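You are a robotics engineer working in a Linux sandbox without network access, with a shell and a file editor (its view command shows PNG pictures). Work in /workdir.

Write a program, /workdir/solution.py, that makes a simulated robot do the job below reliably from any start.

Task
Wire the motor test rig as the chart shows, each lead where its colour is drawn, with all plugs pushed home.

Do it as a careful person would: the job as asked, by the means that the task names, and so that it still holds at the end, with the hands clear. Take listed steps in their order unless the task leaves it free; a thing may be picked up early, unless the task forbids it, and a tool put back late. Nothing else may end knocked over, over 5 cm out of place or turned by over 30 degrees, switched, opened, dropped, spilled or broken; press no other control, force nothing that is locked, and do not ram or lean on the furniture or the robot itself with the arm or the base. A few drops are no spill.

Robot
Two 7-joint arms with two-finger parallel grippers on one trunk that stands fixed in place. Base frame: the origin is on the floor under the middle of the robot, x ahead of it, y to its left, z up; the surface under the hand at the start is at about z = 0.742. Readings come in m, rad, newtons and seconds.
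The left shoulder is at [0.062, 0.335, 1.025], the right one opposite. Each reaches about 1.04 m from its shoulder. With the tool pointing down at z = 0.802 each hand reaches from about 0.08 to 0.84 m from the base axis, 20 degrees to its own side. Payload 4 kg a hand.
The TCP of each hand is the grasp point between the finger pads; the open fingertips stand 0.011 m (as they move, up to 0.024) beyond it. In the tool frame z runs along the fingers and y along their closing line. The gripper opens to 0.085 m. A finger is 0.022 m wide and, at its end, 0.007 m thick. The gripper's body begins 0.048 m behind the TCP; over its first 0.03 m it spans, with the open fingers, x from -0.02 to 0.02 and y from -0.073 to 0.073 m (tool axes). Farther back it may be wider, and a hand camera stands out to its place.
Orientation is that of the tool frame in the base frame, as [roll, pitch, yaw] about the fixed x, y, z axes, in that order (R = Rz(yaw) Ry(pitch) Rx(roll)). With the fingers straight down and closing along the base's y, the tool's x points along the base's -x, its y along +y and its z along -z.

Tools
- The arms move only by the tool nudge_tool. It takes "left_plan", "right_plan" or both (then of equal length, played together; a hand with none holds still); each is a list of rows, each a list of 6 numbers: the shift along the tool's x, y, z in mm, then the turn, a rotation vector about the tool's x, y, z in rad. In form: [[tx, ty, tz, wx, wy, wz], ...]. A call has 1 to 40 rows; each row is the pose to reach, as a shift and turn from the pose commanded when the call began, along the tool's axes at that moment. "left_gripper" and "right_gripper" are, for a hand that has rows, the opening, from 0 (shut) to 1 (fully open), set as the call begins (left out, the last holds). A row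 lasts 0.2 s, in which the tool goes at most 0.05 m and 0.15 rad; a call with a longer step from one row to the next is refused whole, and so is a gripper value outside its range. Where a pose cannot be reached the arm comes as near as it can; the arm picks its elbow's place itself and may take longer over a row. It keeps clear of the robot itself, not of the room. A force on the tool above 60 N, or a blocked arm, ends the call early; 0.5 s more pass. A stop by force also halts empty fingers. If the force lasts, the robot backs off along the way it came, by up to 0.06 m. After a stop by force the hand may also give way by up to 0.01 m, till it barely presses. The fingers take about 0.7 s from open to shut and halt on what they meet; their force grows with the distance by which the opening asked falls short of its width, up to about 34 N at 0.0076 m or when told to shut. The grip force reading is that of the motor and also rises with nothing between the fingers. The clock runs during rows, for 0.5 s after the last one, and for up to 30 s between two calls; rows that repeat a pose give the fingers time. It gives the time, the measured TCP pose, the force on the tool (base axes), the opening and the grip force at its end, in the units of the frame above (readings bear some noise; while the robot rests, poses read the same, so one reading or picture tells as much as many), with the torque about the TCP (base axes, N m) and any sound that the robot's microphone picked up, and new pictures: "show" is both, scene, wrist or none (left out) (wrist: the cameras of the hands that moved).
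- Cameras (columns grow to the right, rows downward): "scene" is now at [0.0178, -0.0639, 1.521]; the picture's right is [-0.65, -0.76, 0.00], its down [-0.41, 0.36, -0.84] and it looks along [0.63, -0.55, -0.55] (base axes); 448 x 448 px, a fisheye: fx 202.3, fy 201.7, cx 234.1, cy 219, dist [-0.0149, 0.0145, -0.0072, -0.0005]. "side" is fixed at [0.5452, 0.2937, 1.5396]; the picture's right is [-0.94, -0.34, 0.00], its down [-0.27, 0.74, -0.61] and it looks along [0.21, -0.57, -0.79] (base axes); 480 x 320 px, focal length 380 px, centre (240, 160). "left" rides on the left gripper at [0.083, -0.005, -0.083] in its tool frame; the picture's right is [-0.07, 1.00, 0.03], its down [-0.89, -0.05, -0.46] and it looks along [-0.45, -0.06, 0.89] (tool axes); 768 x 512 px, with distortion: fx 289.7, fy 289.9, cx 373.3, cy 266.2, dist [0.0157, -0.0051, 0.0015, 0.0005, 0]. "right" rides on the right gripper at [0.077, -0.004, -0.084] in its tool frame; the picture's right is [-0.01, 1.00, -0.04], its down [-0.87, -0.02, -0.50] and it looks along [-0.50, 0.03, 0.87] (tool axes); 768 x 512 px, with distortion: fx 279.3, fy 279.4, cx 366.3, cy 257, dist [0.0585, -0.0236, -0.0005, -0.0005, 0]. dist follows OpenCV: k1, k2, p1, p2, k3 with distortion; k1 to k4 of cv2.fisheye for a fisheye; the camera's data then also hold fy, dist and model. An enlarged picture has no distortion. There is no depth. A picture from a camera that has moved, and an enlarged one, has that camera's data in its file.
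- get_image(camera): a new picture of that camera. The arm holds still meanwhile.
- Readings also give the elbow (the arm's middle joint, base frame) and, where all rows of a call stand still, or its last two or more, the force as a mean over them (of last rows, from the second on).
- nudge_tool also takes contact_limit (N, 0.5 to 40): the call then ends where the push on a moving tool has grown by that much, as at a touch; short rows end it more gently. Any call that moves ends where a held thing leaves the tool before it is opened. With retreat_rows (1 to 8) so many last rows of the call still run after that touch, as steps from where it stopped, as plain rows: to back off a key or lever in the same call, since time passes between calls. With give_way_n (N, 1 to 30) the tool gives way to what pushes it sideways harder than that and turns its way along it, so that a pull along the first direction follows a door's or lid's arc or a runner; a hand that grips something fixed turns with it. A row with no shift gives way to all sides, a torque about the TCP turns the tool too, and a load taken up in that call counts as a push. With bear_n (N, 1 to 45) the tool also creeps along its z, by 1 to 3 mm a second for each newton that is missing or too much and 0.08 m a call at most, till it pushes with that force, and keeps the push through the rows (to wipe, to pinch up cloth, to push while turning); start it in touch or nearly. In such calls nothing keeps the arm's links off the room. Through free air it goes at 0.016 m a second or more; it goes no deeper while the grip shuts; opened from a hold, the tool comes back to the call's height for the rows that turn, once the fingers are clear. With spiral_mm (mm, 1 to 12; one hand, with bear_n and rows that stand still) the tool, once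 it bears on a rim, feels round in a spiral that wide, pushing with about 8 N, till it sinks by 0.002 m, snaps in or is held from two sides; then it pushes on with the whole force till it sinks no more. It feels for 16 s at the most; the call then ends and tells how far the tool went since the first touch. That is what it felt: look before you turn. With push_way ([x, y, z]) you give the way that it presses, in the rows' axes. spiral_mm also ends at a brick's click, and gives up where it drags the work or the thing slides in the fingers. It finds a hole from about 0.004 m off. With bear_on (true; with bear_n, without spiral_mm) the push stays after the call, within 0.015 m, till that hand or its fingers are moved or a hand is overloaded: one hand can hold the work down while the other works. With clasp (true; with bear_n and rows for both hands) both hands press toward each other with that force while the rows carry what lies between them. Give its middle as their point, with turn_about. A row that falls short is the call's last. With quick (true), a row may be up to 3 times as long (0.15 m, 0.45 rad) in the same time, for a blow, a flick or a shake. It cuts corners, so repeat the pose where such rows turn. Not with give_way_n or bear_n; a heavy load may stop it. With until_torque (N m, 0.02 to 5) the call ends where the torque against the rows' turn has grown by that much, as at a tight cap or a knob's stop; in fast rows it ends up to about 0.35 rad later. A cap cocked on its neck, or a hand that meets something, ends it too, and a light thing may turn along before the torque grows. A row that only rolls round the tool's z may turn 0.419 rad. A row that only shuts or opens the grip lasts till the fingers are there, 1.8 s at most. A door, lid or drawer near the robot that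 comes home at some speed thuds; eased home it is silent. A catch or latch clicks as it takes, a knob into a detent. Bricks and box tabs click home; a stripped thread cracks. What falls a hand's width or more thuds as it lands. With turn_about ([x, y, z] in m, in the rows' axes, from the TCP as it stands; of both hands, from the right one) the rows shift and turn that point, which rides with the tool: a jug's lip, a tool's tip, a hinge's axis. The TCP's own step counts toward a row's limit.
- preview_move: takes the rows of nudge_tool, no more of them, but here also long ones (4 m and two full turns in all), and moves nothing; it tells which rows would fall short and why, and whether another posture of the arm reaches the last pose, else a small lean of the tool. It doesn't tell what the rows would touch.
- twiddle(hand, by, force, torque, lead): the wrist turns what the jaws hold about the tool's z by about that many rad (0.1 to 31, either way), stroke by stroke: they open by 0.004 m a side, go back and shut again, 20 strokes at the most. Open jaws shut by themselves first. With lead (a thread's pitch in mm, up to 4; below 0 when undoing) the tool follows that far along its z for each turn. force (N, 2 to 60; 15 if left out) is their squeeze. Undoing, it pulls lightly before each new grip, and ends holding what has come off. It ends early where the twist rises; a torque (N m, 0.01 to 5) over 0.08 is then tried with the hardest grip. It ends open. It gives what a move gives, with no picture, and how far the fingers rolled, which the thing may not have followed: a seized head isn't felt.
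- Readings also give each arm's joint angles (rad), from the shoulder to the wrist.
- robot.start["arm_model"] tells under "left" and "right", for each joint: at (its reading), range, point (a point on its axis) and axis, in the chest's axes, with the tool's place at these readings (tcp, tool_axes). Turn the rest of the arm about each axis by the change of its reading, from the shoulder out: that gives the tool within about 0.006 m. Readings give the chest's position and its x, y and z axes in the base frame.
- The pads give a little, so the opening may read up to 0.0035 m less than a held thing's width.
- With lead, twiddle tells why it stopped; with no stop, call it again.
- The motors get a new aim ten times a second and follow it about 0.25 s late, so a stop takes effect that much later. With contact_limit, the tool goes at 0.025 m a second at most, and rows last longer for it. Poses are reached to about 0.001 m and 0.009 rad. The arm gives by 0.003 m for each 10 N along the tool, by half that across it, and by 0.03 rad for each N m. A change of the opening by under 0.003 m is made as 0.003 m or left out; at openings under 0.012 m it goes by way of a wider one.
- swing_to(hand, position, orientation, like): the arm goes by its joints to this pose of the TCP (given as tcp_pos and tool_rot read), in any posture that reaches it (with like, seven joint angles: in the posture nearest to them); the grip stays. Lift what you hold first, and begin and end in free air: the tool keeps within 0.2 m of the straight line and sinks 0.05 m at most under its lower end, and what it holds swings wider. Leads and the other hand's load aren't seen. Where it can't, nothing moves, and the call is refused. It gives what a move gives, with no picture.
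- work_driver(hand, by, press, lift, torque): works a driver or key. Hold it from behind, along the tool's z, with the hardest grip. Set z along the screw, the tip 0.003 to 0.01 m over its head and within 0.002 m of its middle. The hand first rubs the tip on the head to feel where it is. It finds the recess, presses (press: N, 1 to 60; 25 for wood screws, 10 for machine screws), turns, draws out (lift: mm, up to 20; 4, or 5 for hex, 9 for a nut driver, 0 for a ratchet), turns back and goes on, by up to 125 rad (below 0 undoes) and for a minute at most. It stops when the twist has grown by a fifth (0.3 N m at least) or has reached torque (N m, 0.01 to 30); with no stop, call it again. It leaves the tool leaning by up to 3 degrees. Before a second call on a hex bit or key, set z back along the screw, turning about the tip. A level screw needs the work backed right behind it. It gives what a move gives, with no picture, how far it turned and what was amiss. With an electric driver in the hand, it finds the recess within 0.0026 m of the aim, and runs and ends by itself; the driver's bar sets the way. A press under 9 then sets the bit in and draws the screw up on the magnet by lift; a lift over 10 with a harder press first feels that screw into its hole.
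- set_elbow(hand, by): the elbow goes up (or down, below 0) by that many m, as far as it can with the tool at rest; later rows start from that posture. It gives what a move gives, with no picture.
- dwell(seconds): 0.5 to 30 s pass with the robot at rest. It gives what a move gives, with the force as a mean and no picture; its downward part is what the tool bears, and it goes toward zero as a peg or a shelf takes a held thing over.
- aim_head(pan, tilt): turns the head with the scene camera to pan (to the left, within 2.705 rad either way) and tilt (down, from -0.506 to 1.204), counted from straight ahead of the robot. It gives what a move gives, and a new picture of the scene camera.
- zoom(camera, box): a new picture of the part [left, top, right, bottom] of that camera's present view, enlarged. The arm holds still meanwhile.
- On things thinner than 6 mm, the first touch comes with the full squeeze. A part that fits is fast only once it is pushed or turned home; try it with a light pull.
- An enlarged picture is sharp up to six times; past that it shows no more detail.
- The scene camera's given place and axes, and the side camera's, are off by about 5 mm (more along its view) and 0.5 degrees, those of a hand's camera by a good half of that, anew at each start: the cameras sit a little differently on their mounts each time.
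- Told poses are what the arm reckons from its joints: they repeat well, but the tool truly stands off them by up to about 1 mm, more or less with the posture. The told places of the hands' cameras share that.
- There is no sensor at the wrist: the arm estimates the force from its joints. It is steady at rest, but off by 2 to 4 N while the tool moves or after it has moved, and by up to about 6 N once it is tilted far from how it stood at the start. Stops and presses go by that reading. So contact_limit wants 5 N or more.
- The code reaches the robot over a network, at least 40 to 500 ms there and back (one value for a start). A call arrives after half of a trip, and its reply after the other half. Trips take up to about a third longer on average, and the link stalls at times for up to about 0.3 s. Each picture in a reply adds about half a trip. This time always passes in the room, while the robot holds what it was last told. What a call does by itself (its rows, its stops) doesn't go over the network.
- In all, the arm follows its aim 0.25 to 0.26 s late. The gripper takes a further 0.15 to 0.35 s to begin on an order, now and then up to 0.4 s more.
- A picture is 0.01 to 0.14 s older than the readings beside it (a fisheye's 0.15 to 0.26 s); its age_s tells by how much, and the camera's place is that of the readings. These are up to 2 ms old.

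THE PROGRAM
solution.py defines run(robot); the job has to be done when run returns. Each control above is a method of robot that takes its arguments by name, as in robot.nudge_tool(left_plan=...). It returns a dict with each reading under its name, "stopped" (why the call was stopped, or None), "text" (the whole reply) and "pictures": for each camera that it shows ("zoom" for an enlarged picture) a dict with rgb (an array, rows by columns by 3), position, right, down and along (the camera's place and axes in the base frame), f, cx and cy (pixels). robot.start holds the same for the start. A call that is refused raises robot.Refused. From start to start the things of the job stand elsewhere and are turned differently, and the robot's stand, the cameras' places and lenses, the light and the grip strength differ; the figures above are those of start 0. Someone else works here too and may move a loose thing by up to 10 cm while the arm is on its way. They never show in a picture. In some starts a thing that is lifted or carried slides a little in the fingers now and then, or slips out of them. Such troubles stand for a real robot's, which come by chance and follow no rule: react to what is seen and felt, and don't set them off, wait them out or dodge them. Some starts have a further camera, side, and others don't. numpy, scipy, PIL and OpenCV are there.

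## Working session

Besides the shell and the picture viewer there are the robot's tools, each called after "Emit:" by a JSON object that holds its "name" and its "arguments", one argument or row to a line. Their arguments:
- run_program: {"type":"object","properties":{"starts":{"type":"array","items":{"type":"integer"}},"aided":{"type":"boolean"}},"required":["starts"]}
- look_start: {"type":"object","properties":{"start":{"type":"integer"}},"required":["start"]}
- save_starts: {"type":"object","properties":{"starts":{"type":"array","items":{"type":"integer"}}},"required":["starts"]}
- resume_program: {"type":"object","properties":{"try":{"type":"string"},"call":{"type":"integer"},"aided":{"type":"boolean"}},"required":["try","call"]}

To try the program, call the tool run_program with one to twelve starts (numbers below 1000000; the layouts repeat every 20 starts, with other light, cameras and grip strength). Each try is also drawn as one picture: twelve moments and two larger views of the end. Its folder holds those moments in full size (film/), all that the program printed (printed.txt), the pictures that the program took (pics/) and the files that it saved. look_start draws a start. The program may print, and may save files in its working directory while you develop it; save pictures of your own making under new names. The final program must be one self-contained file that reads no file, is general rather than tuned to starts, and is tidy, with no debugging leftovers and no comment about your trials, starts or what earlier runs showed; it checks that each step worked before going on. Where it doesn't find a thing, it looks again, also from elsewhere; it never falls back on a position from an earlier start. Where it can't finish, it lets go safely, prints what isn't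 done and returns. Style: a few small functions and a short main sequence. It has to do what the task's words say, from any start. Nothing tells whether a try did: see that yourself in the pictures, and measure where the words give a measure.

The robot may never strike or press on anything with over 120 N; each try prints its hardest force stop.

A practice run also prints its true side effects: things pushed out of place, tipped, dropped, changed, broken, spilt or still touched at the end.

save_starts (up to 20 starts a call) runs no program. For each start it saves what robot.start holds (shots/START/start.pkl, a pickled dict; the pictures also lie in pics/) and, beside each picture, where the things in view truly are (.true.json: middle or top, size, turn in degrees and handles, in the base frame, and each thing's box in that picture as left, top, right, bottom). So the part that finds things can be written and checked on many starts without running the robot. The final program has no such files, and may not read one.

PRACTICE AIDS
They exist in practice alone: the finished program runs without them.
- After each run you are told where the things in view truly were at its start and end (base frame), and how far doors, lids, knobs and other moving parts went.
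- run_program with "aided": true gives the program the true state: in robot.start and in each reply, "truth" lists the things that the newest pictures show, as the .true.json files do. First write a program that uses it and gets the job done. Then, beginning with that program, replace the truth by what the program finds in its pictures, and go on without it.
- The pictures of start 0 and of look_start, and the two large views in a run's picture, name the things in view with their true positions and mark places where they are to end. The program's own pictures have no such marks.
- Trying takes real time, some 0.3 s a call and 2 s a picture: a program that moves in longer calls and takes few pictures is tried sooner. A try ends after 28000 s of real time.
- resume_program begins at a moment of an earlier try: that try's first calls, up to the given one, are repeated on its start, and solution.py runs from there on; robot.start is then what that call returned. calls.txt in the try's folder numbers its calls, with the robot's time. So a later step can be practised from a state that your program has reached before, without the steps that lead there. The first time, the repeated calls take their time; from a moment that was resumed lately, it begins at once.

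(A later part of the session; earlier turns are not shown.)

View /workdir/runs/041_start709/film.png

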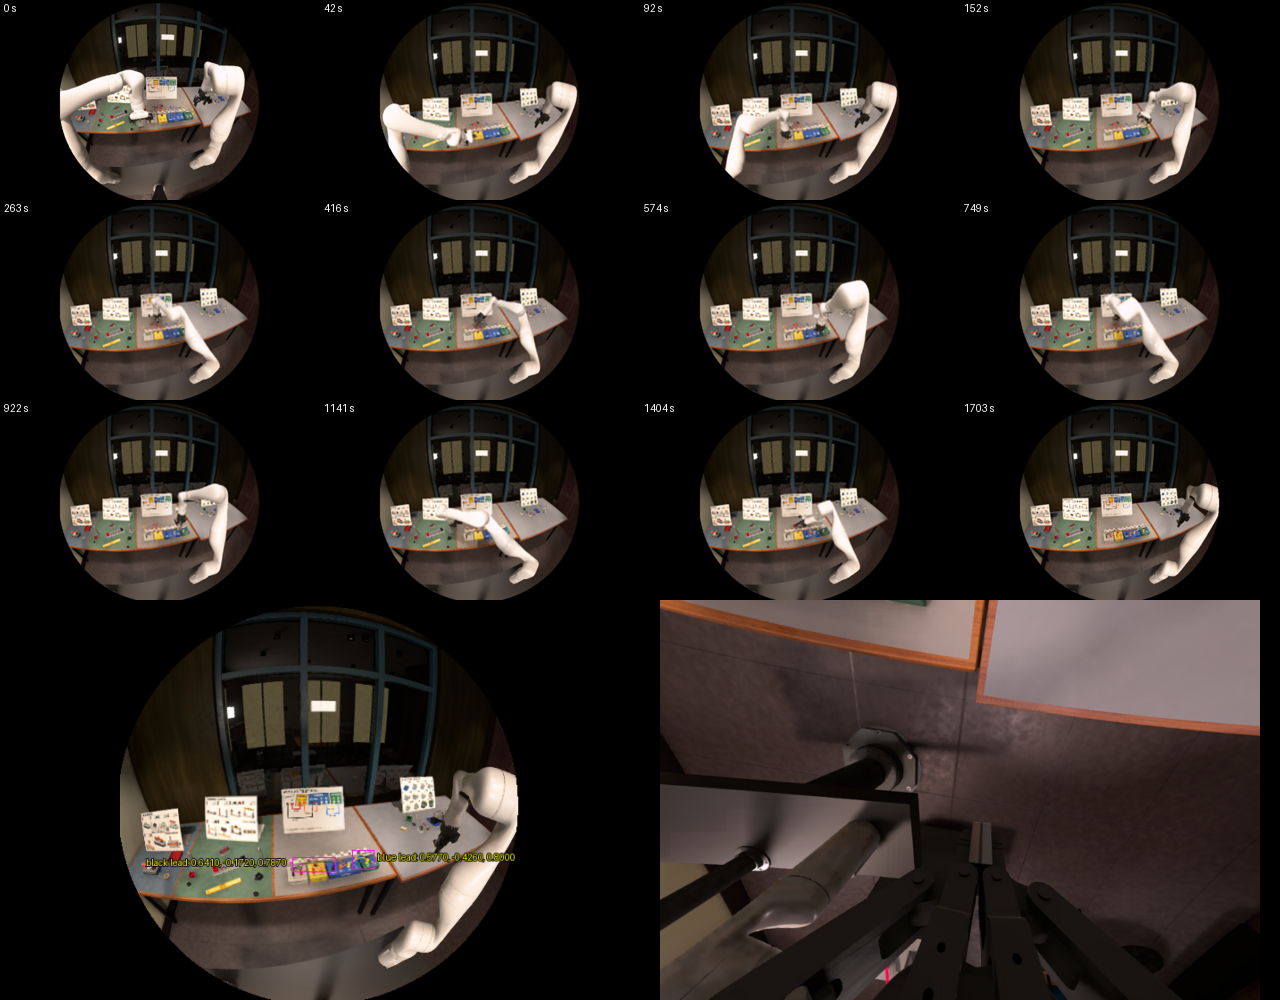

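View /workdir/runs/041_start702/film.png

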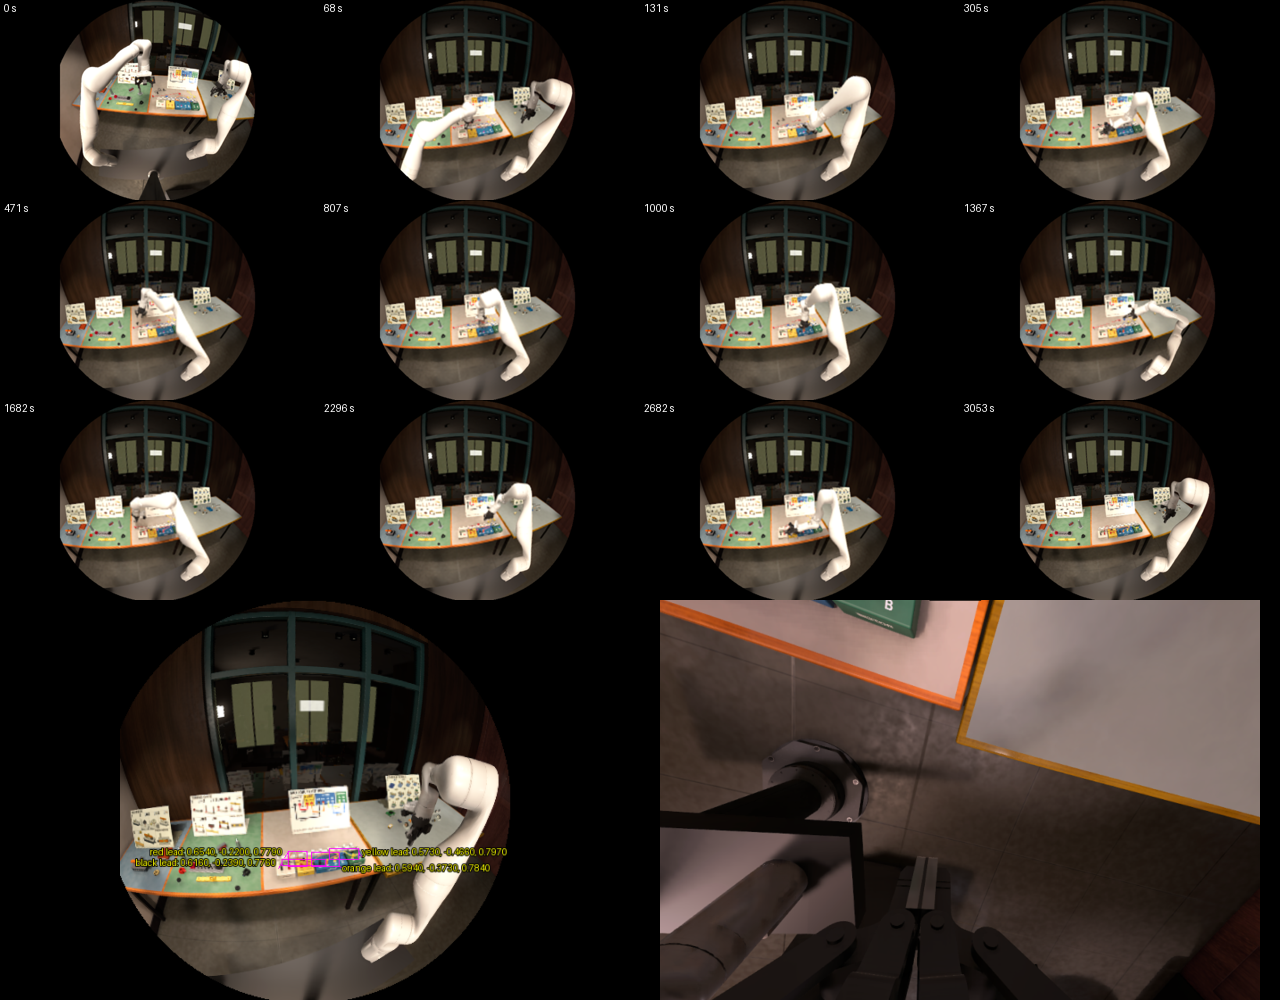

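```bash
cd /workdir; cat runs/041_start702/printed.txt; wc runs/041_start702/calls.txt; head -c 3000 runs/041_start702/calls.txt; ls runs/041_start702/pics | wc -l
```

```text
All plugs are home.
 1661  6644 38538 runs/041_start702/calls.txt
1 2.4 s nudge_tool
2 4.9 s nudge_tool
3 7.5 s nudge_tool
4 9.9 s nudge_tool
5 12.5 s nudge_tool
6 14.9 s nudge_tool
7 16.1 s aim_head
8 17.2 s dwell
9 17.3 s zoom
10 19.8 s aim_head
11 20.9 s dwell
12 21.0 s zoom
13 24.8 s nudge_tool
14 27.0 s nudge_tool
15 29.2 s nudge_tool
16 29.3 s zoom
17 31.8 s nudge_tool
18 31.8 s zoom
19 34.4 s nudge_tool
20 36.6 s nudge_tool
21 36.7 s zoom
22 39.3 s nudge_tool
23 41.9 s swing_to
24 42.0 s zoom
25 44.1 s nudge_tool
26 46.1 s nudge_tool
27 46.2 s zoom
28 48.8 s nudge_tool
29 51.2 s nudge_tool
30 51.3 s zoom
31 54.6 s nudge_tool
32 57.9 s swing_to
33 60.5 s nudge_tool
34 63.0 s nudge_tool
35 65.5 s swing_to
36 65.6 s zoom
37 68.4 s nudge_tool
38 71.0 s nudge_tool
39 71.1 s zoom
40 75.5 s nudge_tool
41 79.6 s swing_to
42 81.8 s nudge_tool
43 83.6 s nudge_tool
44 85.2 s nudge_tool
45 86.5 s nudge_tool
46 92.5 s nudge_tool
47 93.7 s nudge_tool
48 94.8 s nudge_tool
49 95.9 s nudge_tool
50 101.6 s nudge_tool
51 102.9 s nudge_tool
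52 103.9 s nudge_tool
53 106.5 s nudge_tool
54 108.8 s nudge_tool
55 111.1 s nudge_tool
56 113.5 s nudge_tool
57 115.6 s nudge_tool
58 115.7 s zoom
59 118.2 s nudge_tool
60 118.3 s zoom
61 120.7 s nudge_tool
62 122.6 s nudge_tool
63 122.7 s zoom
64 126.2 s nudge_tool
65 129.0 s swing_to
66 129.1 s zoom
67 131.2 s nudge_tool
68 134.0 s nudge_tool
69 138.6 s swing_to
70 138.7 s zoom
71 141.3 s nudge_tool
72 143.5 s nudge_tool
73 146.0 s swing_to
74 146.1 s zoom
75 148.9 s nudge_tool
76 149.0 s zoom
77 151.7 s nudge_tool
78 154.3 s nudge_tool
79 154.4 s zoom
80 156.1 s nudge_tool
81 158.1 s nudge_tool
82 159.3 s nudge_tool
83 164.7 s nudge_tool
84 165.9 s nudge_tool
85 166.9 s nudge_tool
86 167.9 s nudge_tool
87 173.5 s nudge_tool
88 174.8 s nudge_tool
89 177.6 s nudge_tool
90 177.7 s zoom
91 179.5 s nudge_tool
92 179.6 s zoom
93 181.6 s nudge_tool
94 181.7 s zoom
95 193.9 s nudge_tool
96 195.8 s nudge_tool
97 195.9 s zoom
98 198.6 s nudge_tool
99 198.7 s zoom
100 200.7 s nudge_tool
101 203.4 s swing_to
102 203.5 s zoom
103 217.3 s nudge_tool
104 219.1 s nudge_tool
105 219.2 s zoom
106 220.9 s nudge_tool
107 221.0 s zoom
108 223.0 s nudge_tool
109 223.1 s zoom
110 235.8 s nudge_tool
111 235.8 s zoom
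112 238.8 s nudge_tool
113 238.9 s zoom
114 241.7 s nudge_tool
115 244.4 s swing_to
116 244.5 s zoom
117 253.5 s nudge_tool
118 253.6 s zoom
119 254.9 s nudge_tool
120 258.0 s nudge_tool
121 260.4 s nudge_tool
122 263.0 s nudge_tool
123 264.9 s nudge_tool
124 267.1 s nudge_tool
125 269.3 s nudge_tool
126 270.9 s nudge_tool
127 274.5 s nudge_tool
128 274.6 s zoom
129 280.1 s nudge_tool
130 283.1 s nudge_tool
131 285.1 s nudge_tool
132 286.9 s nudge_tool
133 289.5 s swing_to
134 291.3 s nudge_tool
135 291.4 s zoom
136 292.9 s nudge_tool
137 296.1 s nudge_tool
138 304.8 s nudge_tool
139 306.0 s nudge_tool
140 307.4 s nudge_tool
141 308.9 s nudge_tool
142 311.8 s nudge_tool
143 315.2 s nudge_tool
144 316.4 s swing_to
145 318.3 s nudge_tool
146 321.5 s nudge_tool
147 322.9 s nudge_tool
148 323.9 s nu420
```

```bash
cd /workdir; ls runs/041_start709/pics | tail -20; ls runs/041_start702/pics | head -10; cat runs/041_start702/pics/$(ls runs/041_start702/pics | grep json | sed -n 100p); ls runs/041_start702/film; tail -30 runs/041_start709/calls.txt
```

```text
849_zoom.json
849_zoom.png
851_zoom.json
851_zoom.png
853_zoom.json
853_zoom.png
876_zoom.json
876_zoom.png
878_zoom.json
878_zoom.png
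880_zoom.json
880_zoom.png
882_zoom.json
882_zoom.png
892_zoom.json
892_zoom.png
897_zoom.json
897_zoom.png
902_zoom.json
902_zoom.png
000_left.json
000_left.png
000_right.json
000_right.png
000_scene.json
000_scene.png
000_side.json
000_side.png
009_scene.json
009_scene.png
{"position": [0.7447, -0.4098, 0.9631], "right": [-0.0799, -0.8934, 0.4421], "down": [-0.9489, 0.2041, 0.2407], "along": [-0.3053, -0.4003, -0.8641], "f": 1035.5, "cx": 410.1, "cy": 422.5, "age_s": 0.045}00_0s.png
01_68s.png
02_131s.png
03_305s.png
04_471s.png
05_807s.png
06_1000s.png
07_1367s.png
08_1682s.png
09_2296s.png
10_2682s.png
11_3053s.png
881 1662.0 s nudge_tool
882 1662.7 s nudge_tool
883 1665.3 s nudge_tool
884 1666.3 s nudge_tool
885 1667.3 s nudge_tool
886 1668.1 s nudge_tool
887 1670.8 s nudge_tool
888 1671.8 s nudge_tool
889 1672.8 s nudge_tool
890 1673.6 s nudge_tool
891 1676.3 s nudge_tool
892 1677.3 s nudge_tool
893 1678.3 s nudge_tool
894 1679.1 s nudge_tool
895 1681.8 s nudge_tool
896 1682.8 s nudge_tool
897 1683.8 s nudge_tool
898 1684.6 s nudge_tool
899 1687.3 s nudge_tool
900 1688.3 s nudge_tool
901 1689.3 s nudge_tool
902 1690.2 s nudge_tool
903 1692.9 s nudge_tool
904 1693.9 s nudge_tool
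905 1694.9 s nudge_tool
906 1695.7 s nudge_tool
907 1698.3 s nudge_tool
908 1699.3 s nudge_tool
909 1700.3 s nudge_tool
910 1702.9 s nudge_tool
```

```bash
cd /workdir; cat dev/src/10_head.py dev/src/30_arm.py
```

```text
"""Wires the motor test rig as its chart shows.

Lengths are in mm. Places are told in the rig's frame: the origin is on the table under the middle of the row of
sockets, x runs along the row from the supply to the motor, y to the back of the rig, z up. A pose is a 4 x 4 matrix.
A plug's frame sits in the middle of its body, with z along the pin and x along the sleeve where the cord leaves.
"""
from collections import namedtuple
from contextlib import suppress
from itertools import product
from operator import attrgetter

import cv2
import numpy as np
from scipy.ndimage import correlate1d, median_filter
from scipy.optimize import least_squares
from scipy.spatial.transform import Rotation

X, Y, Z = np.eye(3)
RANDOM = np.random.default_rng(0)

# The make of the rig.
TOP = 40
SOCKETS = np.array([[x, 0., TOP] for x in (-220, -180, -115, -75, -13, 27, 73, 113, 180, 220)])
POSTS = np.array([[x, 121.6, 22] for x in range(-225, 226, 50)])
MODULES = [(-250, -150, (225, 225, 220)), (-140, -50, (220, 180, 40)), (-40, 140, (50, 100, 160)),
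           (150, 250, (60, 130, 90))]
FRONT, BACK = -34, 65
LEDGES = np.array([[-22, 45, TOP], [118, 45, TOP]])     # where its top has room for a loose plug
# What a hand keeps off, as left, right, front, back and top.
OBSTACLES = [(-250, 250, FRONT, BACK, TOP), (-243, 243, -47, 78, 3.5),                    # modules and their flanges
             (-105, -85, 36, 56, 54), (8, 92, 38, 58, 54), (172, 236, 37, 59, 66),        # fuse cap, heat sink, motor
             (-240, 240, 112, 132, 3), *[(x - 8, x + 8, 114, 129, z) for x, _, z in POSTS],    # rack and its posts
             (-260, 260, 300, 999, 290),                                                  # the chart's ground
             (-999, -372, -100, 240, 145), (-999, -372, 240, 999, 290)]                   # the neighbour's bench

# The make of a plug: where the place to grip it, its sleeve and its pin's tip lie along it. Its body is 12 x 12 x 30.
GRIP, SLEEVE, TIP = -11, 7, 33
COLOURS = ('black', 'red', 'orange', 'yellow', 'blue')
HUES = dict(red=(-35, -20, 9, 16), orange=(9, 16, 35, 44), yellow=(35, 44, 70, 85), blue=(190, 210, 235, 255))
INKS = ((1, 1, 1), (0.1, 1, 1), (0, 0.45, 1), (0, 0.1, 1), (1, 0.55, 0.1))

# The make of the robot.
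ROUGH_TABLE_HEIGHT = 742
UPPER_ARM, FOREARM, HAND = 420.8, 314.4, 309.5
FINGERTIP, FULL_OPENING = 24, 85


class Setback(Exception):
    """A step did not work; the job goes on with a fresh look."""


# ---------------------------------------------------------------- geometry

def unit(v):
    return np.asarray(v, float) / np.linalg.norm(v, axis=-1, keepdims=True)


def pose(place=(0, 0, 0), turn=(0, 0, 0)):
    """Pose(s) from a place and a rotation vector in degrees."""
    place, turn = np.broadcast_arrays(np.asarray(place, float), np.asarray(turn, float))
    result = np.tile(np.eye(4), place.shape[:-1] + (1, 1))
    result[..., :3, :3] = Rotation.from_rotvec(np.radians(turn).reshape(-1, 3)).as_matrix().reshape(turn.shape + (3,))
    result[..., :3, 3] = place
    return result


def facing(place, z, x):
    """The pose with that z axis whose x axis lies nearest to x."""
    y = unit(np.cross(z, x))
    result = pose(place)
    result[:3, :3] = np.column_stack([np.cross(y, unit(z)), y, unit(z)])
    return result


def carry(poses, points):
    """Points given in the frame of pose(s), told in the outer frame."""
    return np.atleast_2d(points) @ poses[..., :3, :3].swapaxes(-1, -2) + poses[..., None, :3, 3]


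def difference(a, b):
    """Shift (mm) and turn (rad) from pose a to pose b, in a's axes."""
    step = np.linalg.inv(a) @ b
    return step[:3, 3], Rotation.from_matrix(step[:3, :3]).as_rotvec()


def apart(a, b):
    """Distance (mm) and angle (degrees) between two poses."""
    shift, turn = difference(a, b)
    return np.linalg.norm(shift), np.degrees(np.linalg.norm(turn))


# ---------------------------------------------------------------- arms

SNAG = 14       # the pull (N) at which a carried lead counts as caught


class Arm:
    """One arm with its gripper and camera, worked in the rig's frame."""

    def __init__(self, robot, side, terrain):
        self.robot, self.side, self.terrain = robot, side, terrain
        sign = 1 if side == 'left' else -1
        self.signs = np.array([-sign, 1, sign, 1, sign, 1, sign])
        self.limits = np.array(robot.start['arm_model'][side]['range'])
        self.shoulder = 1000 * np.array(robot.start['chest position']) + [60, 332 * sign, 0]
        self.rig = pose([550, 0, ROUGH_TABLE_HEIGHT], -90 * Z)      # the rig in the base frame, as this arm finds it
        self.mount = np.eye(4)      # from the camera's told pose to its true one
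        self.grey = None            # how the grey mat looks to the camera, once it is calibrated
        self.shut = self.snapped = False
        self.read(robot.start)
        self.order = self.reading
        self.lens = View(robot.start['pictures'][side])
        self.lens.camera = np.linalg.inv(self.reading) @ self.lens.camera

    def read(self, reply):
        self.reading = pose(1000 * np.array(reply[self.side + '_tcp_pos']))
        self.reading[:3, :3] = Rotation.from_euler('xyz', reply[self.side + '_tool_rot']).as_matrix()
        self.joints = np.array(reply[self.side + '_joint angles'])
        self.time = reply['time_s']
        self.push = reply[self.side + '_wrist_force'][2]
        self.width = 1000 * reply[self.side + '_width']
        self.snapped |= 'snap' in reply['text'].partition('heard:')[2]

    @property
    def tool(self):
        """The measured pose of the tool."""
        return np.linalg.inv(self.rig) @ self.reading

    @property
    def aim(self):
        """The commanded pose of the tool."""
        return np.linalg.inv(self.rig) @ self.order

    @property
    def holding(self):
        return self.shut and self.width > 0.6

    def postures(self, tool):
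        """Joint angles that reach a pose, for many places of the elbow, and how awkward each is."""
        tool = self.rig @ tool
        wrist = tool[:3, 3] - HAND * tool[:3, 2] - self.shoulder
        span = np.linalg.norm(wrist)
        if not 260 < span < 724:
            return np.zeros((0, 7)), np.zeros(0)
        swivel = np.linspace(-1.2, 1.2, 17)[:, None]
        aside = unit(np.cross(wrist, Z))
        lift = np.arccos((span ** 2 + UPPER_ARM ** 2 - FOREARM ** 2) / (2 * span * UPPER_ARM))
        out = np.cos(swivel) * np.cross(aside, wrist / span) + np.sin(swivel) * aside
        upper = np.cos(lift) * wrist / span + np.sin(lift) * out
        fore = unit(wrist - UPPER_ARM * upper)
        hinge = unit(np.cross(upper, fore))
        hand = np.stack([np.cross(hinge, fore), hinge, fore], 1) @ tool[:3, :3] * [-1, -1, 1]
        joints = np.column_stack([ball_angles(np.stack([np.cross(hinge, upper), hinge, upper], 2)),
                                  np.arccos((upper * fore).sum(1)), ball_angles(hand)])
        flipped = joints * [1, 1, 1, 1, 1, -1, 1] + [0, 0, 0, 0, np.pi, 0, np.pi]
        joints = (np.r_[joints, flipped] * self.signs + np.pi) % (2 * np.pi) - np.pi
        room = np.minimum(joints - self.limits[:, 0], self.limits[:, 1] - joints).min(1)
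        awkward = 6 * np.maximum(0.4 - room, 0) + 4 * np.maximum(0.4 - abs(joints[:, 5]), 0)
        return joints[room > 0.08], (awkward + np.tile(swivel[:, 0], 2) ** 2)[room > 0.08]

    def posture(self, tool, near=None):
        """The best joint angles for a pose when coming from near, and their cost (infinite if there are none)."""
        joints, cost = self.postures(tool)
        if not len(joints):
            return None, np.inf
        cost = cost + 0.4 * np.linalg.norm(joints - (self.joints if near is None else near), axis=1)
        return joints[cost.argmin()], cost.min()

    def play(self, tools, opening=None, **options):
        """Goes through the poses, one to a row. Returns why it was stopped, or None."""
        steps = [difference(self.aim, tool) for tool in tools]
        options[self.side + '_plan'] = [np.concatenate(step).tolist() for step in steps]
        if opening is not None:
            options[self.side + '_gripper'] = opening / FULL_OPENING
        reply = self.robot.nudge_tool(**options)
        self.read(reply)
        self.order = self.rig @ tools[-1]
        if reply['stopped'] or 'bear_n' in options or 'out of reach' in reply['text']:
            self.order = self.reading
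        return reply['stopped']

    def move(self, tool, step=30, **options):
        """Goes straight to a pose."""
        shift, turn = difference(self.aim, tool)
        count = int(max(np.linalg.norm(shift) / step, np.linalg.norm(turn) / 0.12)) + 1
        shares = np.linspace(0, 1, min(count, 40) + 1)[1:, None]
        return self.play(self.aim @ pose(shares * shift, shares * np.degrees(turn)), **options)

    def grip(self, opening):
        self.play([self.aim], opening)
        self.shut = opening == 0

    def twiddle(self, by):
        self.read(self.robot.twiddle(hand=self.side, by=by, force=30, torque=0.15))
        self.order = self.reading

    def reached_by(self, angles):
        """The poses of the tool at rows of joint angles."""
        tools, lengths = np.linalg.inv(self.rig) @ pose(self.shoulder), (0, 0, UPPER_ARM, 0, FOREARM, 0, HAND)
        for angle, axis, length in zip(np.degrees(angles * self.signs).T, (Z, Y, Z, Y, Z, Y, Z), lengths):
            tools = tools @ pose(length * Z, angle[:, None] * axis)
        return tools @ pose(turn=180 * Z)

    def swing(self, tool, joints):
        """Goes to a pose by the joints. Tells whether it could."""
        goal = self.rig @ tool
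        with suppress(self.robot.Refused):
            self.read(self.robot.swing_to(hand=self.side, position=(goal[:3, 3] / 1000).tolist(), like=joints.tolist(),
                                          orientation=Rotation.from_matrix(goal[:3, :3]).as_euler('xyz').tolist()))
            self.order = self.reading
            return True
        return False

    def take_posture(self, tool, joints):
        """Swings into a posture if it can, higher up where the hand would dip too low on the way."""
        start, way = self.aim, self.reached_by(np.linspace(self.joints, joints, 20))
        gap = min(self.terrain.room(way).min(), self.terrain.finger_gaps(way, self.width, 12).min())
        lift = pose(min(25 - gap, 70) * Z)
        if gap > 10:
            self.swing(tool, joints)
        elif not self.move(lift @ start, contact_limit=SNAG) and self.swing(lift @ tool, joints):
            self.move(tool)
        else:
            self.move(start)

    def route(self, tool, joints):
        """Poses on the way to a pose, turned as evenly moving joints turn them, and those joint angles."""
        angles = np.linspace(self.joints, joints, 1000)
        tools = self.reached_by(angles)
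        tools[:, :3, 3] = np.linspace(self.aim[:3, 3], tool[:3, 3], 1000)
        tools = self.terrain.detour(tools)
        turns = Rotation.from_matrix(tools[:, :3, :3])
        shifts = np.linalg.norm(np.diff(tools[:, :3, 3], axis=0), axis=1)
        least = max(abs(joints - self.joints).max() / 0.15, 0.1) / 1000
        rows = np.cumsum(np.maximum((turns[:-1].inv() * turns[1:]).magnitude() / 0.12, shifts / 35).clip(least))
        chosen = 1 + np.searchsorted(rows, np.linspace(0, rows[-1], int(rows[-1]) + 2)[1:])
        return tools[chosen], angles[chosen]

    def travel(self, tool, **options):
        """Goes through free air to a pose, leg by leg, putting the posture right wherever it strays."""
        joints, origin = self.posture(tool)[0], self.aim
        for _ in range(0 if joints is None else 8):
            tools, angles = self.route(tool, joints)
            leg = np.array_split(tools, (len(tools) + 11) // 12)[0]
            if self.play(leg, **options):
                slack = (origin - self.aim)[:3, 3]
                self.move(pose(slack * 30 / max(np.linalg.norm(slack), 30)) @ self.aim)
                raise Setback('the hand was held up on its way')
            astray = abs(self.joints - angles[len(leg) - 1]).max() > (0.6 if len(leg) == len(tools) else 1)
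            if astray or max(apart(self.tool, leg[-1])) > 4:
                self.take_posture(leg[-1], angles[len(leg) - 1])
            if max(apart(self.tool, tool)) < 4:
                return
        raise Setback('there is no way to a pose')

    def inward(self, place):
        """The level direction from a place to the shoulder."""
        return unit((carry(np.linalg.inv(self.rig), self.shoulder)[0] - place) * [1, 1, 0])

    def above(self, tool, height):
        """The pose at a height over another, drawn in toward the shoulder where the reach is short."""
        ways = pose((height - tool[2, 3]) * Z + np.outer((0, 10, 20, 35, 60), self.inward(tool[:3, 3]))) @ tool
        return next((way for way in ways if len(self.postures(way)[0])), ways[-1])

    def rise(self, height, **options):
        if self.aim[2, 3] < height - 5 and self.move(self.above(self.aim, height), **options):
            raise Setback('the hand was held back as it rose')

    def park(self):
        rest = np.linalg.inv(self.rig) @ facing(self.shoulder * [1, 1.9, 1] + [250, 0, 20], -Z, X)
        if apart(self.tool, rest)[0] > 20:
            self.rise(180)
            self.travel(rest)

    def viewpoint(self, target, way, distance, up):
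        """The tool pose whose camera looks that way at a target, past the fingers; up is the top of the picture."""
        sight = facing(self.lens.camera[:3, 3], [-0.21, 0, 1], X)
        return facing(target - distance * unit(way), way, up) @ np.linalg.inv(sight)

    def picture(self, target, radius):
        """An enlarged picture of what lies within a radius of a target."""
        local = carry(np.linalg.inv(self.tool), target)[0]
        depth = (local - self.lens.camera[:3, 3]) @ self.lens.camera[:3, 2]
        view = zoom(self.robot, self.side, self.lens.pixels(local), 1.5 * self.lens.f * radius / depth)
        view.camera = np.linalg.inv(self.rig) @ view.camera @ self.mount
        return view

    def look(self, target, way, distance, radius, up=Y, others=()):
        """Goes to take a picture of a target, looking as nearly that way as it can but not as other views do."""
        spread = np.linspace(-1.2, 1.2, 17)
        *offsets, turns = np.transpose(list(product(spread, spread, [0], (0, -50, 50))))
        ways = unit(way + np.transpose(offsets))
        costs = np.linalg.norm(ways - unit(way), axis=1) + abs(turns) / 150
        for other in others:
            costs += ramp(np.linalg.norm(ways - unit(target - other.camera[:3, 3]), axis=1), 0.45, 0)
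        for i in np.argsort(costs):
            tool = self.viewpoint(target, ways[i], distance, carry(pose(turn=turns[i] * Z), up)[0])
            if ways[i, 2] < -0.6 and len(self.postures(tool)[0]) and self.terrain.room(tool) > 15:
                self.travel(tool)
                return self.picture(target, radius)
        raise Setback('a place cannot be looked at')


def ball_angles(turns):
    """The z-y-z angles of rotation matrices."""
    return np.column_stack([np.arctan2(turns[:, 1, 2], turns[:, 0, 2]), np.arccos(turns[:, 2, 2].clip(-1, 1)),
                            np.arctan2(turns[:, 2, 1], -turns[:, 2, 0])])
```

```bash
cd /workdir; cat dev/src/25_terrain.py dev/src/60_plan.py
```

```text
# ---------------------------------------------------------------- room for the hand

def box_points(low, high, step):
    """Points on the faces of a box."""
    points = np.array(list(product(*[np.linspace(a, b, int(np.ceil((b - a) / step)) + 1) for a, b in zip(low, high)])))
    return points[((points == low) | (points == high)).any(1)]


def fingertip(opening):
    """How far the fingertips stand beyond the tool's origin."""
    return np.sqrt(57 ** 2 - (opening / 2 - 5.4) ** 2) - 33


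# One finger, told from the middle of its tip's inner edge: pad, rib and links.
FINGER_POINTS = np.concatenate([box_points(*box) for box in (
    ((-11, 0, 0), (11, 6.5, 0), 4.4), ((-11, 0, -36), (11, 6.5, -6), 11), ((-7, 13.3, -36), (7, 13.3, -7), 7.5),
    ((-14, 10, -46), (14, 32, -46), 10), ((-19, 0, -60), (19, 38, -60), 13))])
HAND_POINTS = np.concatenate([box_points(low, high, 22) for low, high in (
    ((-20, -68, -85), (20, 68, -65)), ((-38, -42, -150), (38, 42, -85)),          # links, palm
    ((50, -17, -114), (95, 17, -82)), ((20, -45, -190), (80, 45, -133)),          # camera, its bracket
    ((-59, -21, -121), (-38, 21, -77)),                                           # the box on the palm's other side
    ((-44, -44, -260), (44, 44, -150)), ((-58, -58, -370), (58, 58, -270)))])     # wrist
PLUG_POINTS = np.r_[box_points((-6, -6, -15), (6, 6, 15), 3), box_points((-2, -2, 17), (2, 2, TIP), 4),
                    box_points((8, -3, SLEEVE - 3), (17, 3, SLEEVE + 3), 3)]


class Terrain:
    """Height maps of what stands on the bench, widened by several margins."""
    corner = np.array([-450, -130])

    def __init__(self):
        self.chart([])

    def chart(self, filled_sockets):
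        boxes = OBSTACLES + [(x - 6, x + 6, -6, 7, TOP + 30) for x in SOCKETS[list(filled_sockets), 0]]
        heights = np.zeros((900, 500), np.float32)
        for *sides, top in sorted(boxes, key=lambda box: box[4]):
            left, right, front, back = np.int_(sides - self.corner.repeat(2)).clip(0)
            heights[left:right, front:back] = top
        self.maps = {margin: cv2.dilate(heights, cv2.getStructuringElement(cv2.MORPH_ELLIPSE, (2 * margin + 1,) * 2))
                     for margin in (1, 3, 5, 12)}

    def heights(self, points, margin):
        cells = np.int_(points[..., :2] - self.corner).clip(0, [899, 499])
        return self.maps[margin][cells[..., 0], cells[..., 1]]

    def space(self, middle, half_width, half_depth):
        """Points round a place where the middle of a loose plug may be."""
        layers = [grid(-half_width, half_width, -half_depth, half_depth, z, 4) for z in range(7, 75, 6)]
        points = middle * [1, 1, 0] + np.array(layers)
        return points[(points[..., 2] > self.heights(points, 1) + 2) & (points[..., 2] < self.heights(points, 12) + 34)]

    def gaps(self, tools, points, margin):
        """How high the lowest of the points, which ride on each pose, is over the terrain."""
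        points = carry(tools, points)
        return (points[..., 2] - self.heights(points, margin)).min(-1)

    def finger_gaps(self, tools, opening, margin):
        """The gap under the fingers at an opening."""
        tips = np.multiply.outer(opening / 2, Y) + np.multiply.outer(fingertip(opening - 6), Z)
        fingers = (tools @ pose(turn=turn * Z) @ pose(tips) for turn in (0, 180))
        return np.minimum(*(self.gaps(finger, FINGER_POINTS, margin) for finger in fingers))

    def room(self, tools):
        """The gap under the hand's body."""
        return self.gaps(tools, HAND_POINTS, 12)

    def detour(self, tools):
        """A path bent up and toward the robot as far as the hand needs."""
        bulge = np.sin(np.linspace(0, np.pi, len(tools)))[:, None]
        needed = min(self.room(tools[[0, -1]]).min() - 3, 20)
        paths = [pose(bulge * [0, -ahead, up]) @ tools for ahead, up in ((0, 0), (20, 30), (50, 60), (100, 90))]
        return max(paths, key=lambda path: min(self.room(path[::25]).min(), needed))


# ---------------------------------------------------------------- planning

# tool: the pose to grip in; held: the plug's pose in the tool's frame; square: the pads close square on its body.
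Grasp = namedtuple('Grasp', 'cost tool held opening square')
# socket and seated (the plug's pose in it) are None where the plug has to be laid out afresh first.
Plan = namedtuple('Plan', 'cost grasp socket seated')
COST = attrgetter('cost')
PLAY = 8        # how much wider than what they take the fingers open


def random_grips(plug_pose, count):
    """Poses of the fingertips' middle at random points of a plug, and whether each closes square to its axis."""
    square = RANDOM.random(count) < 0.5
    across = (plug_pose @ pose(turn=np.outer(range(0, 360, 5), Z)))[:, :3, 0]
    line = np.where(square[:, None], RANDOM.choice(across[abs(across[:, 2]) < 0.45], count),
                    unit(unit(RANDOM.normal(size=(count, 3)) * [1, 1, 0]) + RANDOM.normal(0, 0.15, (count, 1)) * Z))
    skeleton = np.r_[np.outer(range(-12, 30, 3), Z), np.outer(range(11, 17), X) + SLEEVE * Z]
    frames = pose(carry(plug_pose, np.where(square[:, None], GRIP * Z, RANDOM.choice(skeleton, count))))
    down = unit(np.cross(line, np.cross(line, Z)))
    frames[:, :3, :3] = np.stack([np.cross(line, down), line, down], 2)
    aside, depth, lean = RANDOM.uniform((-10, 2, -62), (10, 14, 62), (count, 3)).T
    near_upright = np.where(square, 1, RANDOM.uniform(0.2, 0.8, count))
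    frames = frames @ pose(turn=np.outer(lean * near_upright, Y))
    return frames @ pose(np.outer(aside, X) + np.outer(depth * near_upright, Z)), square


def close_on(plug_pose, grips):
    """For each grip: where the plug's middle lies between the pads, its width there, and how poorly it is held."""
    x, y, z = np.moveaxis(carry(np.float32(np.linalg.inv(grips) @ plug_pose), np.float32(PLUG_POINTS)), -1, 0)
    within = np.minimum(11 - abs(x), -z)
    sides = np.array([y, -y])
    reach = sides.max(2, where=within > -2, initial=0)
    touching = ramp(sides - reach[..., None], -2.5, 0) * ramp(within, -1, 2) + 1e-9
    touch = ((x + 1j * z) * touching).sum(2) / touching.sum(2)
    width = reach.sum(0)
    offset = 2 * abs(touch[0] - touch[1]) / (width + 4)
    scant = 2.5 / np.sqrt(1 + touching.sum(2).min(0)) + 8 / (ramp(within, 0, 3).sum(1) + 0.1)
    shallow = 1.5 * ramp((within * touching).max(2).min(0), 3.2, 0.5)
    grazing = 0.8 * ramp(within.max(1, where=(sides > reach[..., None] + 2).any(0), initial=-9), -4.5, -2)
    return (reach[0] - reach[1]) / 2, width, offset + scant + shallow + grazing


def random_grasps(terrain, plug_pose, clutter, count=2000):
    """Those of many random grasps of a plug that keep off the rig; they cost more the more clutter they would catch."""
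    grips, square = random_grips(plug_pose, count)
    play, gaps = RANDOM.uniform(4, PLAY + 4, count).clip(5, PLAY), np.full(count, np.inf)
    for _ in range(2):      # the second time lifted off the ground
        grips = pose(np.outer((1.2 - gaps).clip(0, 15), Z)) @ grips
        middle, width, cost = close_on(plug_pose, grips)
        grips, opening = grips @ pose(np.outer(middle, Y)), width + play
        tools = grips @ pose(np.outer(-fingertip(width), Z))
        gaps = terrain.finger_gaps(tools, opening, 1)
    cost = cost + 0.4 * (PLAY - play)
    clear = np.flatnonzero((gaps > 0.9) & (cost < 7) & (opening < 65))
    cost[clear] += sum(0.5 * (terrain.finger_gaps(tools[clear], opening[clear], margin) < -3) for margin in (3, 5))
    x, y, z = np.moveaxis(carry(np.linalg.inv(tools[clear]), RANDOM.permutation(clutter)[:400]), -1, 0)
    caught = (abs(x) < 12) & (abs(abs(y) - width[clear, None] / 2 - 8) < 7) & (z < fingertip(0) + 1)
    cost[clear] += 4 - 4 * np.exp(-caught.sum(1) * max(len(clutter) / 400, 1) / 50)
    held = np.linalg.inv(tools) @ plug_pose
    skew = abs(held[:, 1, 2]) * np.hypot(held[:, 0, 2], held[:, 2, 2])        # only corners are pinched
    square &= abs(held[:, 1, 3]) < 0.3
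    return [Grasp(cost[i] + 2 * skew[i], tools[i], held[i], opening[i], square[i]) for i in clear]


def grasps(terrain, plug_pose, clutter, failed):
    """The best grasps of a plug, one for each way to turn the hand. Those like the tool poses that failed cost more."""
    found = {}
    for grasp in sorted(sum((random_grasps(terrain, plug_pose, clutter) for _ in range(8)), []), key=COST):
        fineness = 4 if grasp.square else 1.5
        kind = (grasp.square, *np.round(fineness * grasp.held[0, :3]), *np.round(5 * grasp.tool[:2, 2]))
        if kind not in found and terrain.room(grasp.tool) > 5:
            alike = sum(apart(tool, grasp.tool)[0] < 20 and abs(tool[:3, 1] @ grasp.tool[:3, 1]) > 0.9
                        for tool in failed)
            found[kind] = grasp._replace(cost=grasp.cost + alike)
    return list(found.values())


def reach_cost(arm, tool):
    """How awkward it is for an arm to come down to a pose; infinite if it can't."""
    return max(arm.postures(pose(height * Z) @ tool)[1].min(initial=np.inf) for height in (0, 60))


def insertions(arm, grasp, sockets, leeway=0):
    """The ways to put a plug that is held by its body straight into a socket, all but the last mm of leeway.

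    Best are those with the cord to the back and the camera looking down along the pin.
    """
    slant = np.degrees(np.arctan2(grasp.held[0, 2], grasp.held[2, 2]))      # of the pin, toward the camera's side
    if not grasp.square or not -100 - leeway < slant < 60:
        return
    turns = np.arange(-180, 180, 10)
    for socket in sockets:
        seats = pose(SOCKETS[socket] + 15 * Z, np.outer(turns, Z)) @ facing(0 * Z, -Z, Y)
        tools = pose(leeway * Z) @ seats @ np.linalg.inv(grasp.held)
        room = arm.terrain.room(tools)
        costs = np.minimum((turns / 70) ** 2, 3) + np.interp(slant, (-66, -45, -20, -5, 10, 30), (0, 1, 1, 0, 0, 1.5))
        costs += (ramp(room, 30, 0) + (arm.terrain.finger_gaps(tools, 17, 3) < 3)) / 2
        for i in np.flatnonzero((arm.terrain.finger_gaps(tools, 15, 1) > 0) & (room > 3)):
            cost = costs[i] + 0.6 * reach_cost(arm, tools[i]) + apart(tools[i], grasp.tool)[0] / 300
            yield Plan(cost, grasp, socket, seats[i])


def best_plan(arm, candidates, sockets, detour):
    """The cheapest thing for an arm to do with a plug; laying it out afresh costs the detour."""
    best = Plan(np.inf, None, None, None)
    for grasp in candidates:
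        cost = 1.3 * grasp.cost + 0.4 * reach_cost(arm, grasp.tool)
        if cost + 0.5 < best.cost:
            plans = [plan._replace(cost=cost + plan.cost) for plan in insertions(arm, grasp, sockets)]
            best = min([best, Plan(cost + detour + 1 + grasp.tool[2, 2], grasp, None, None)] + plans, key=COST)
    return best
```

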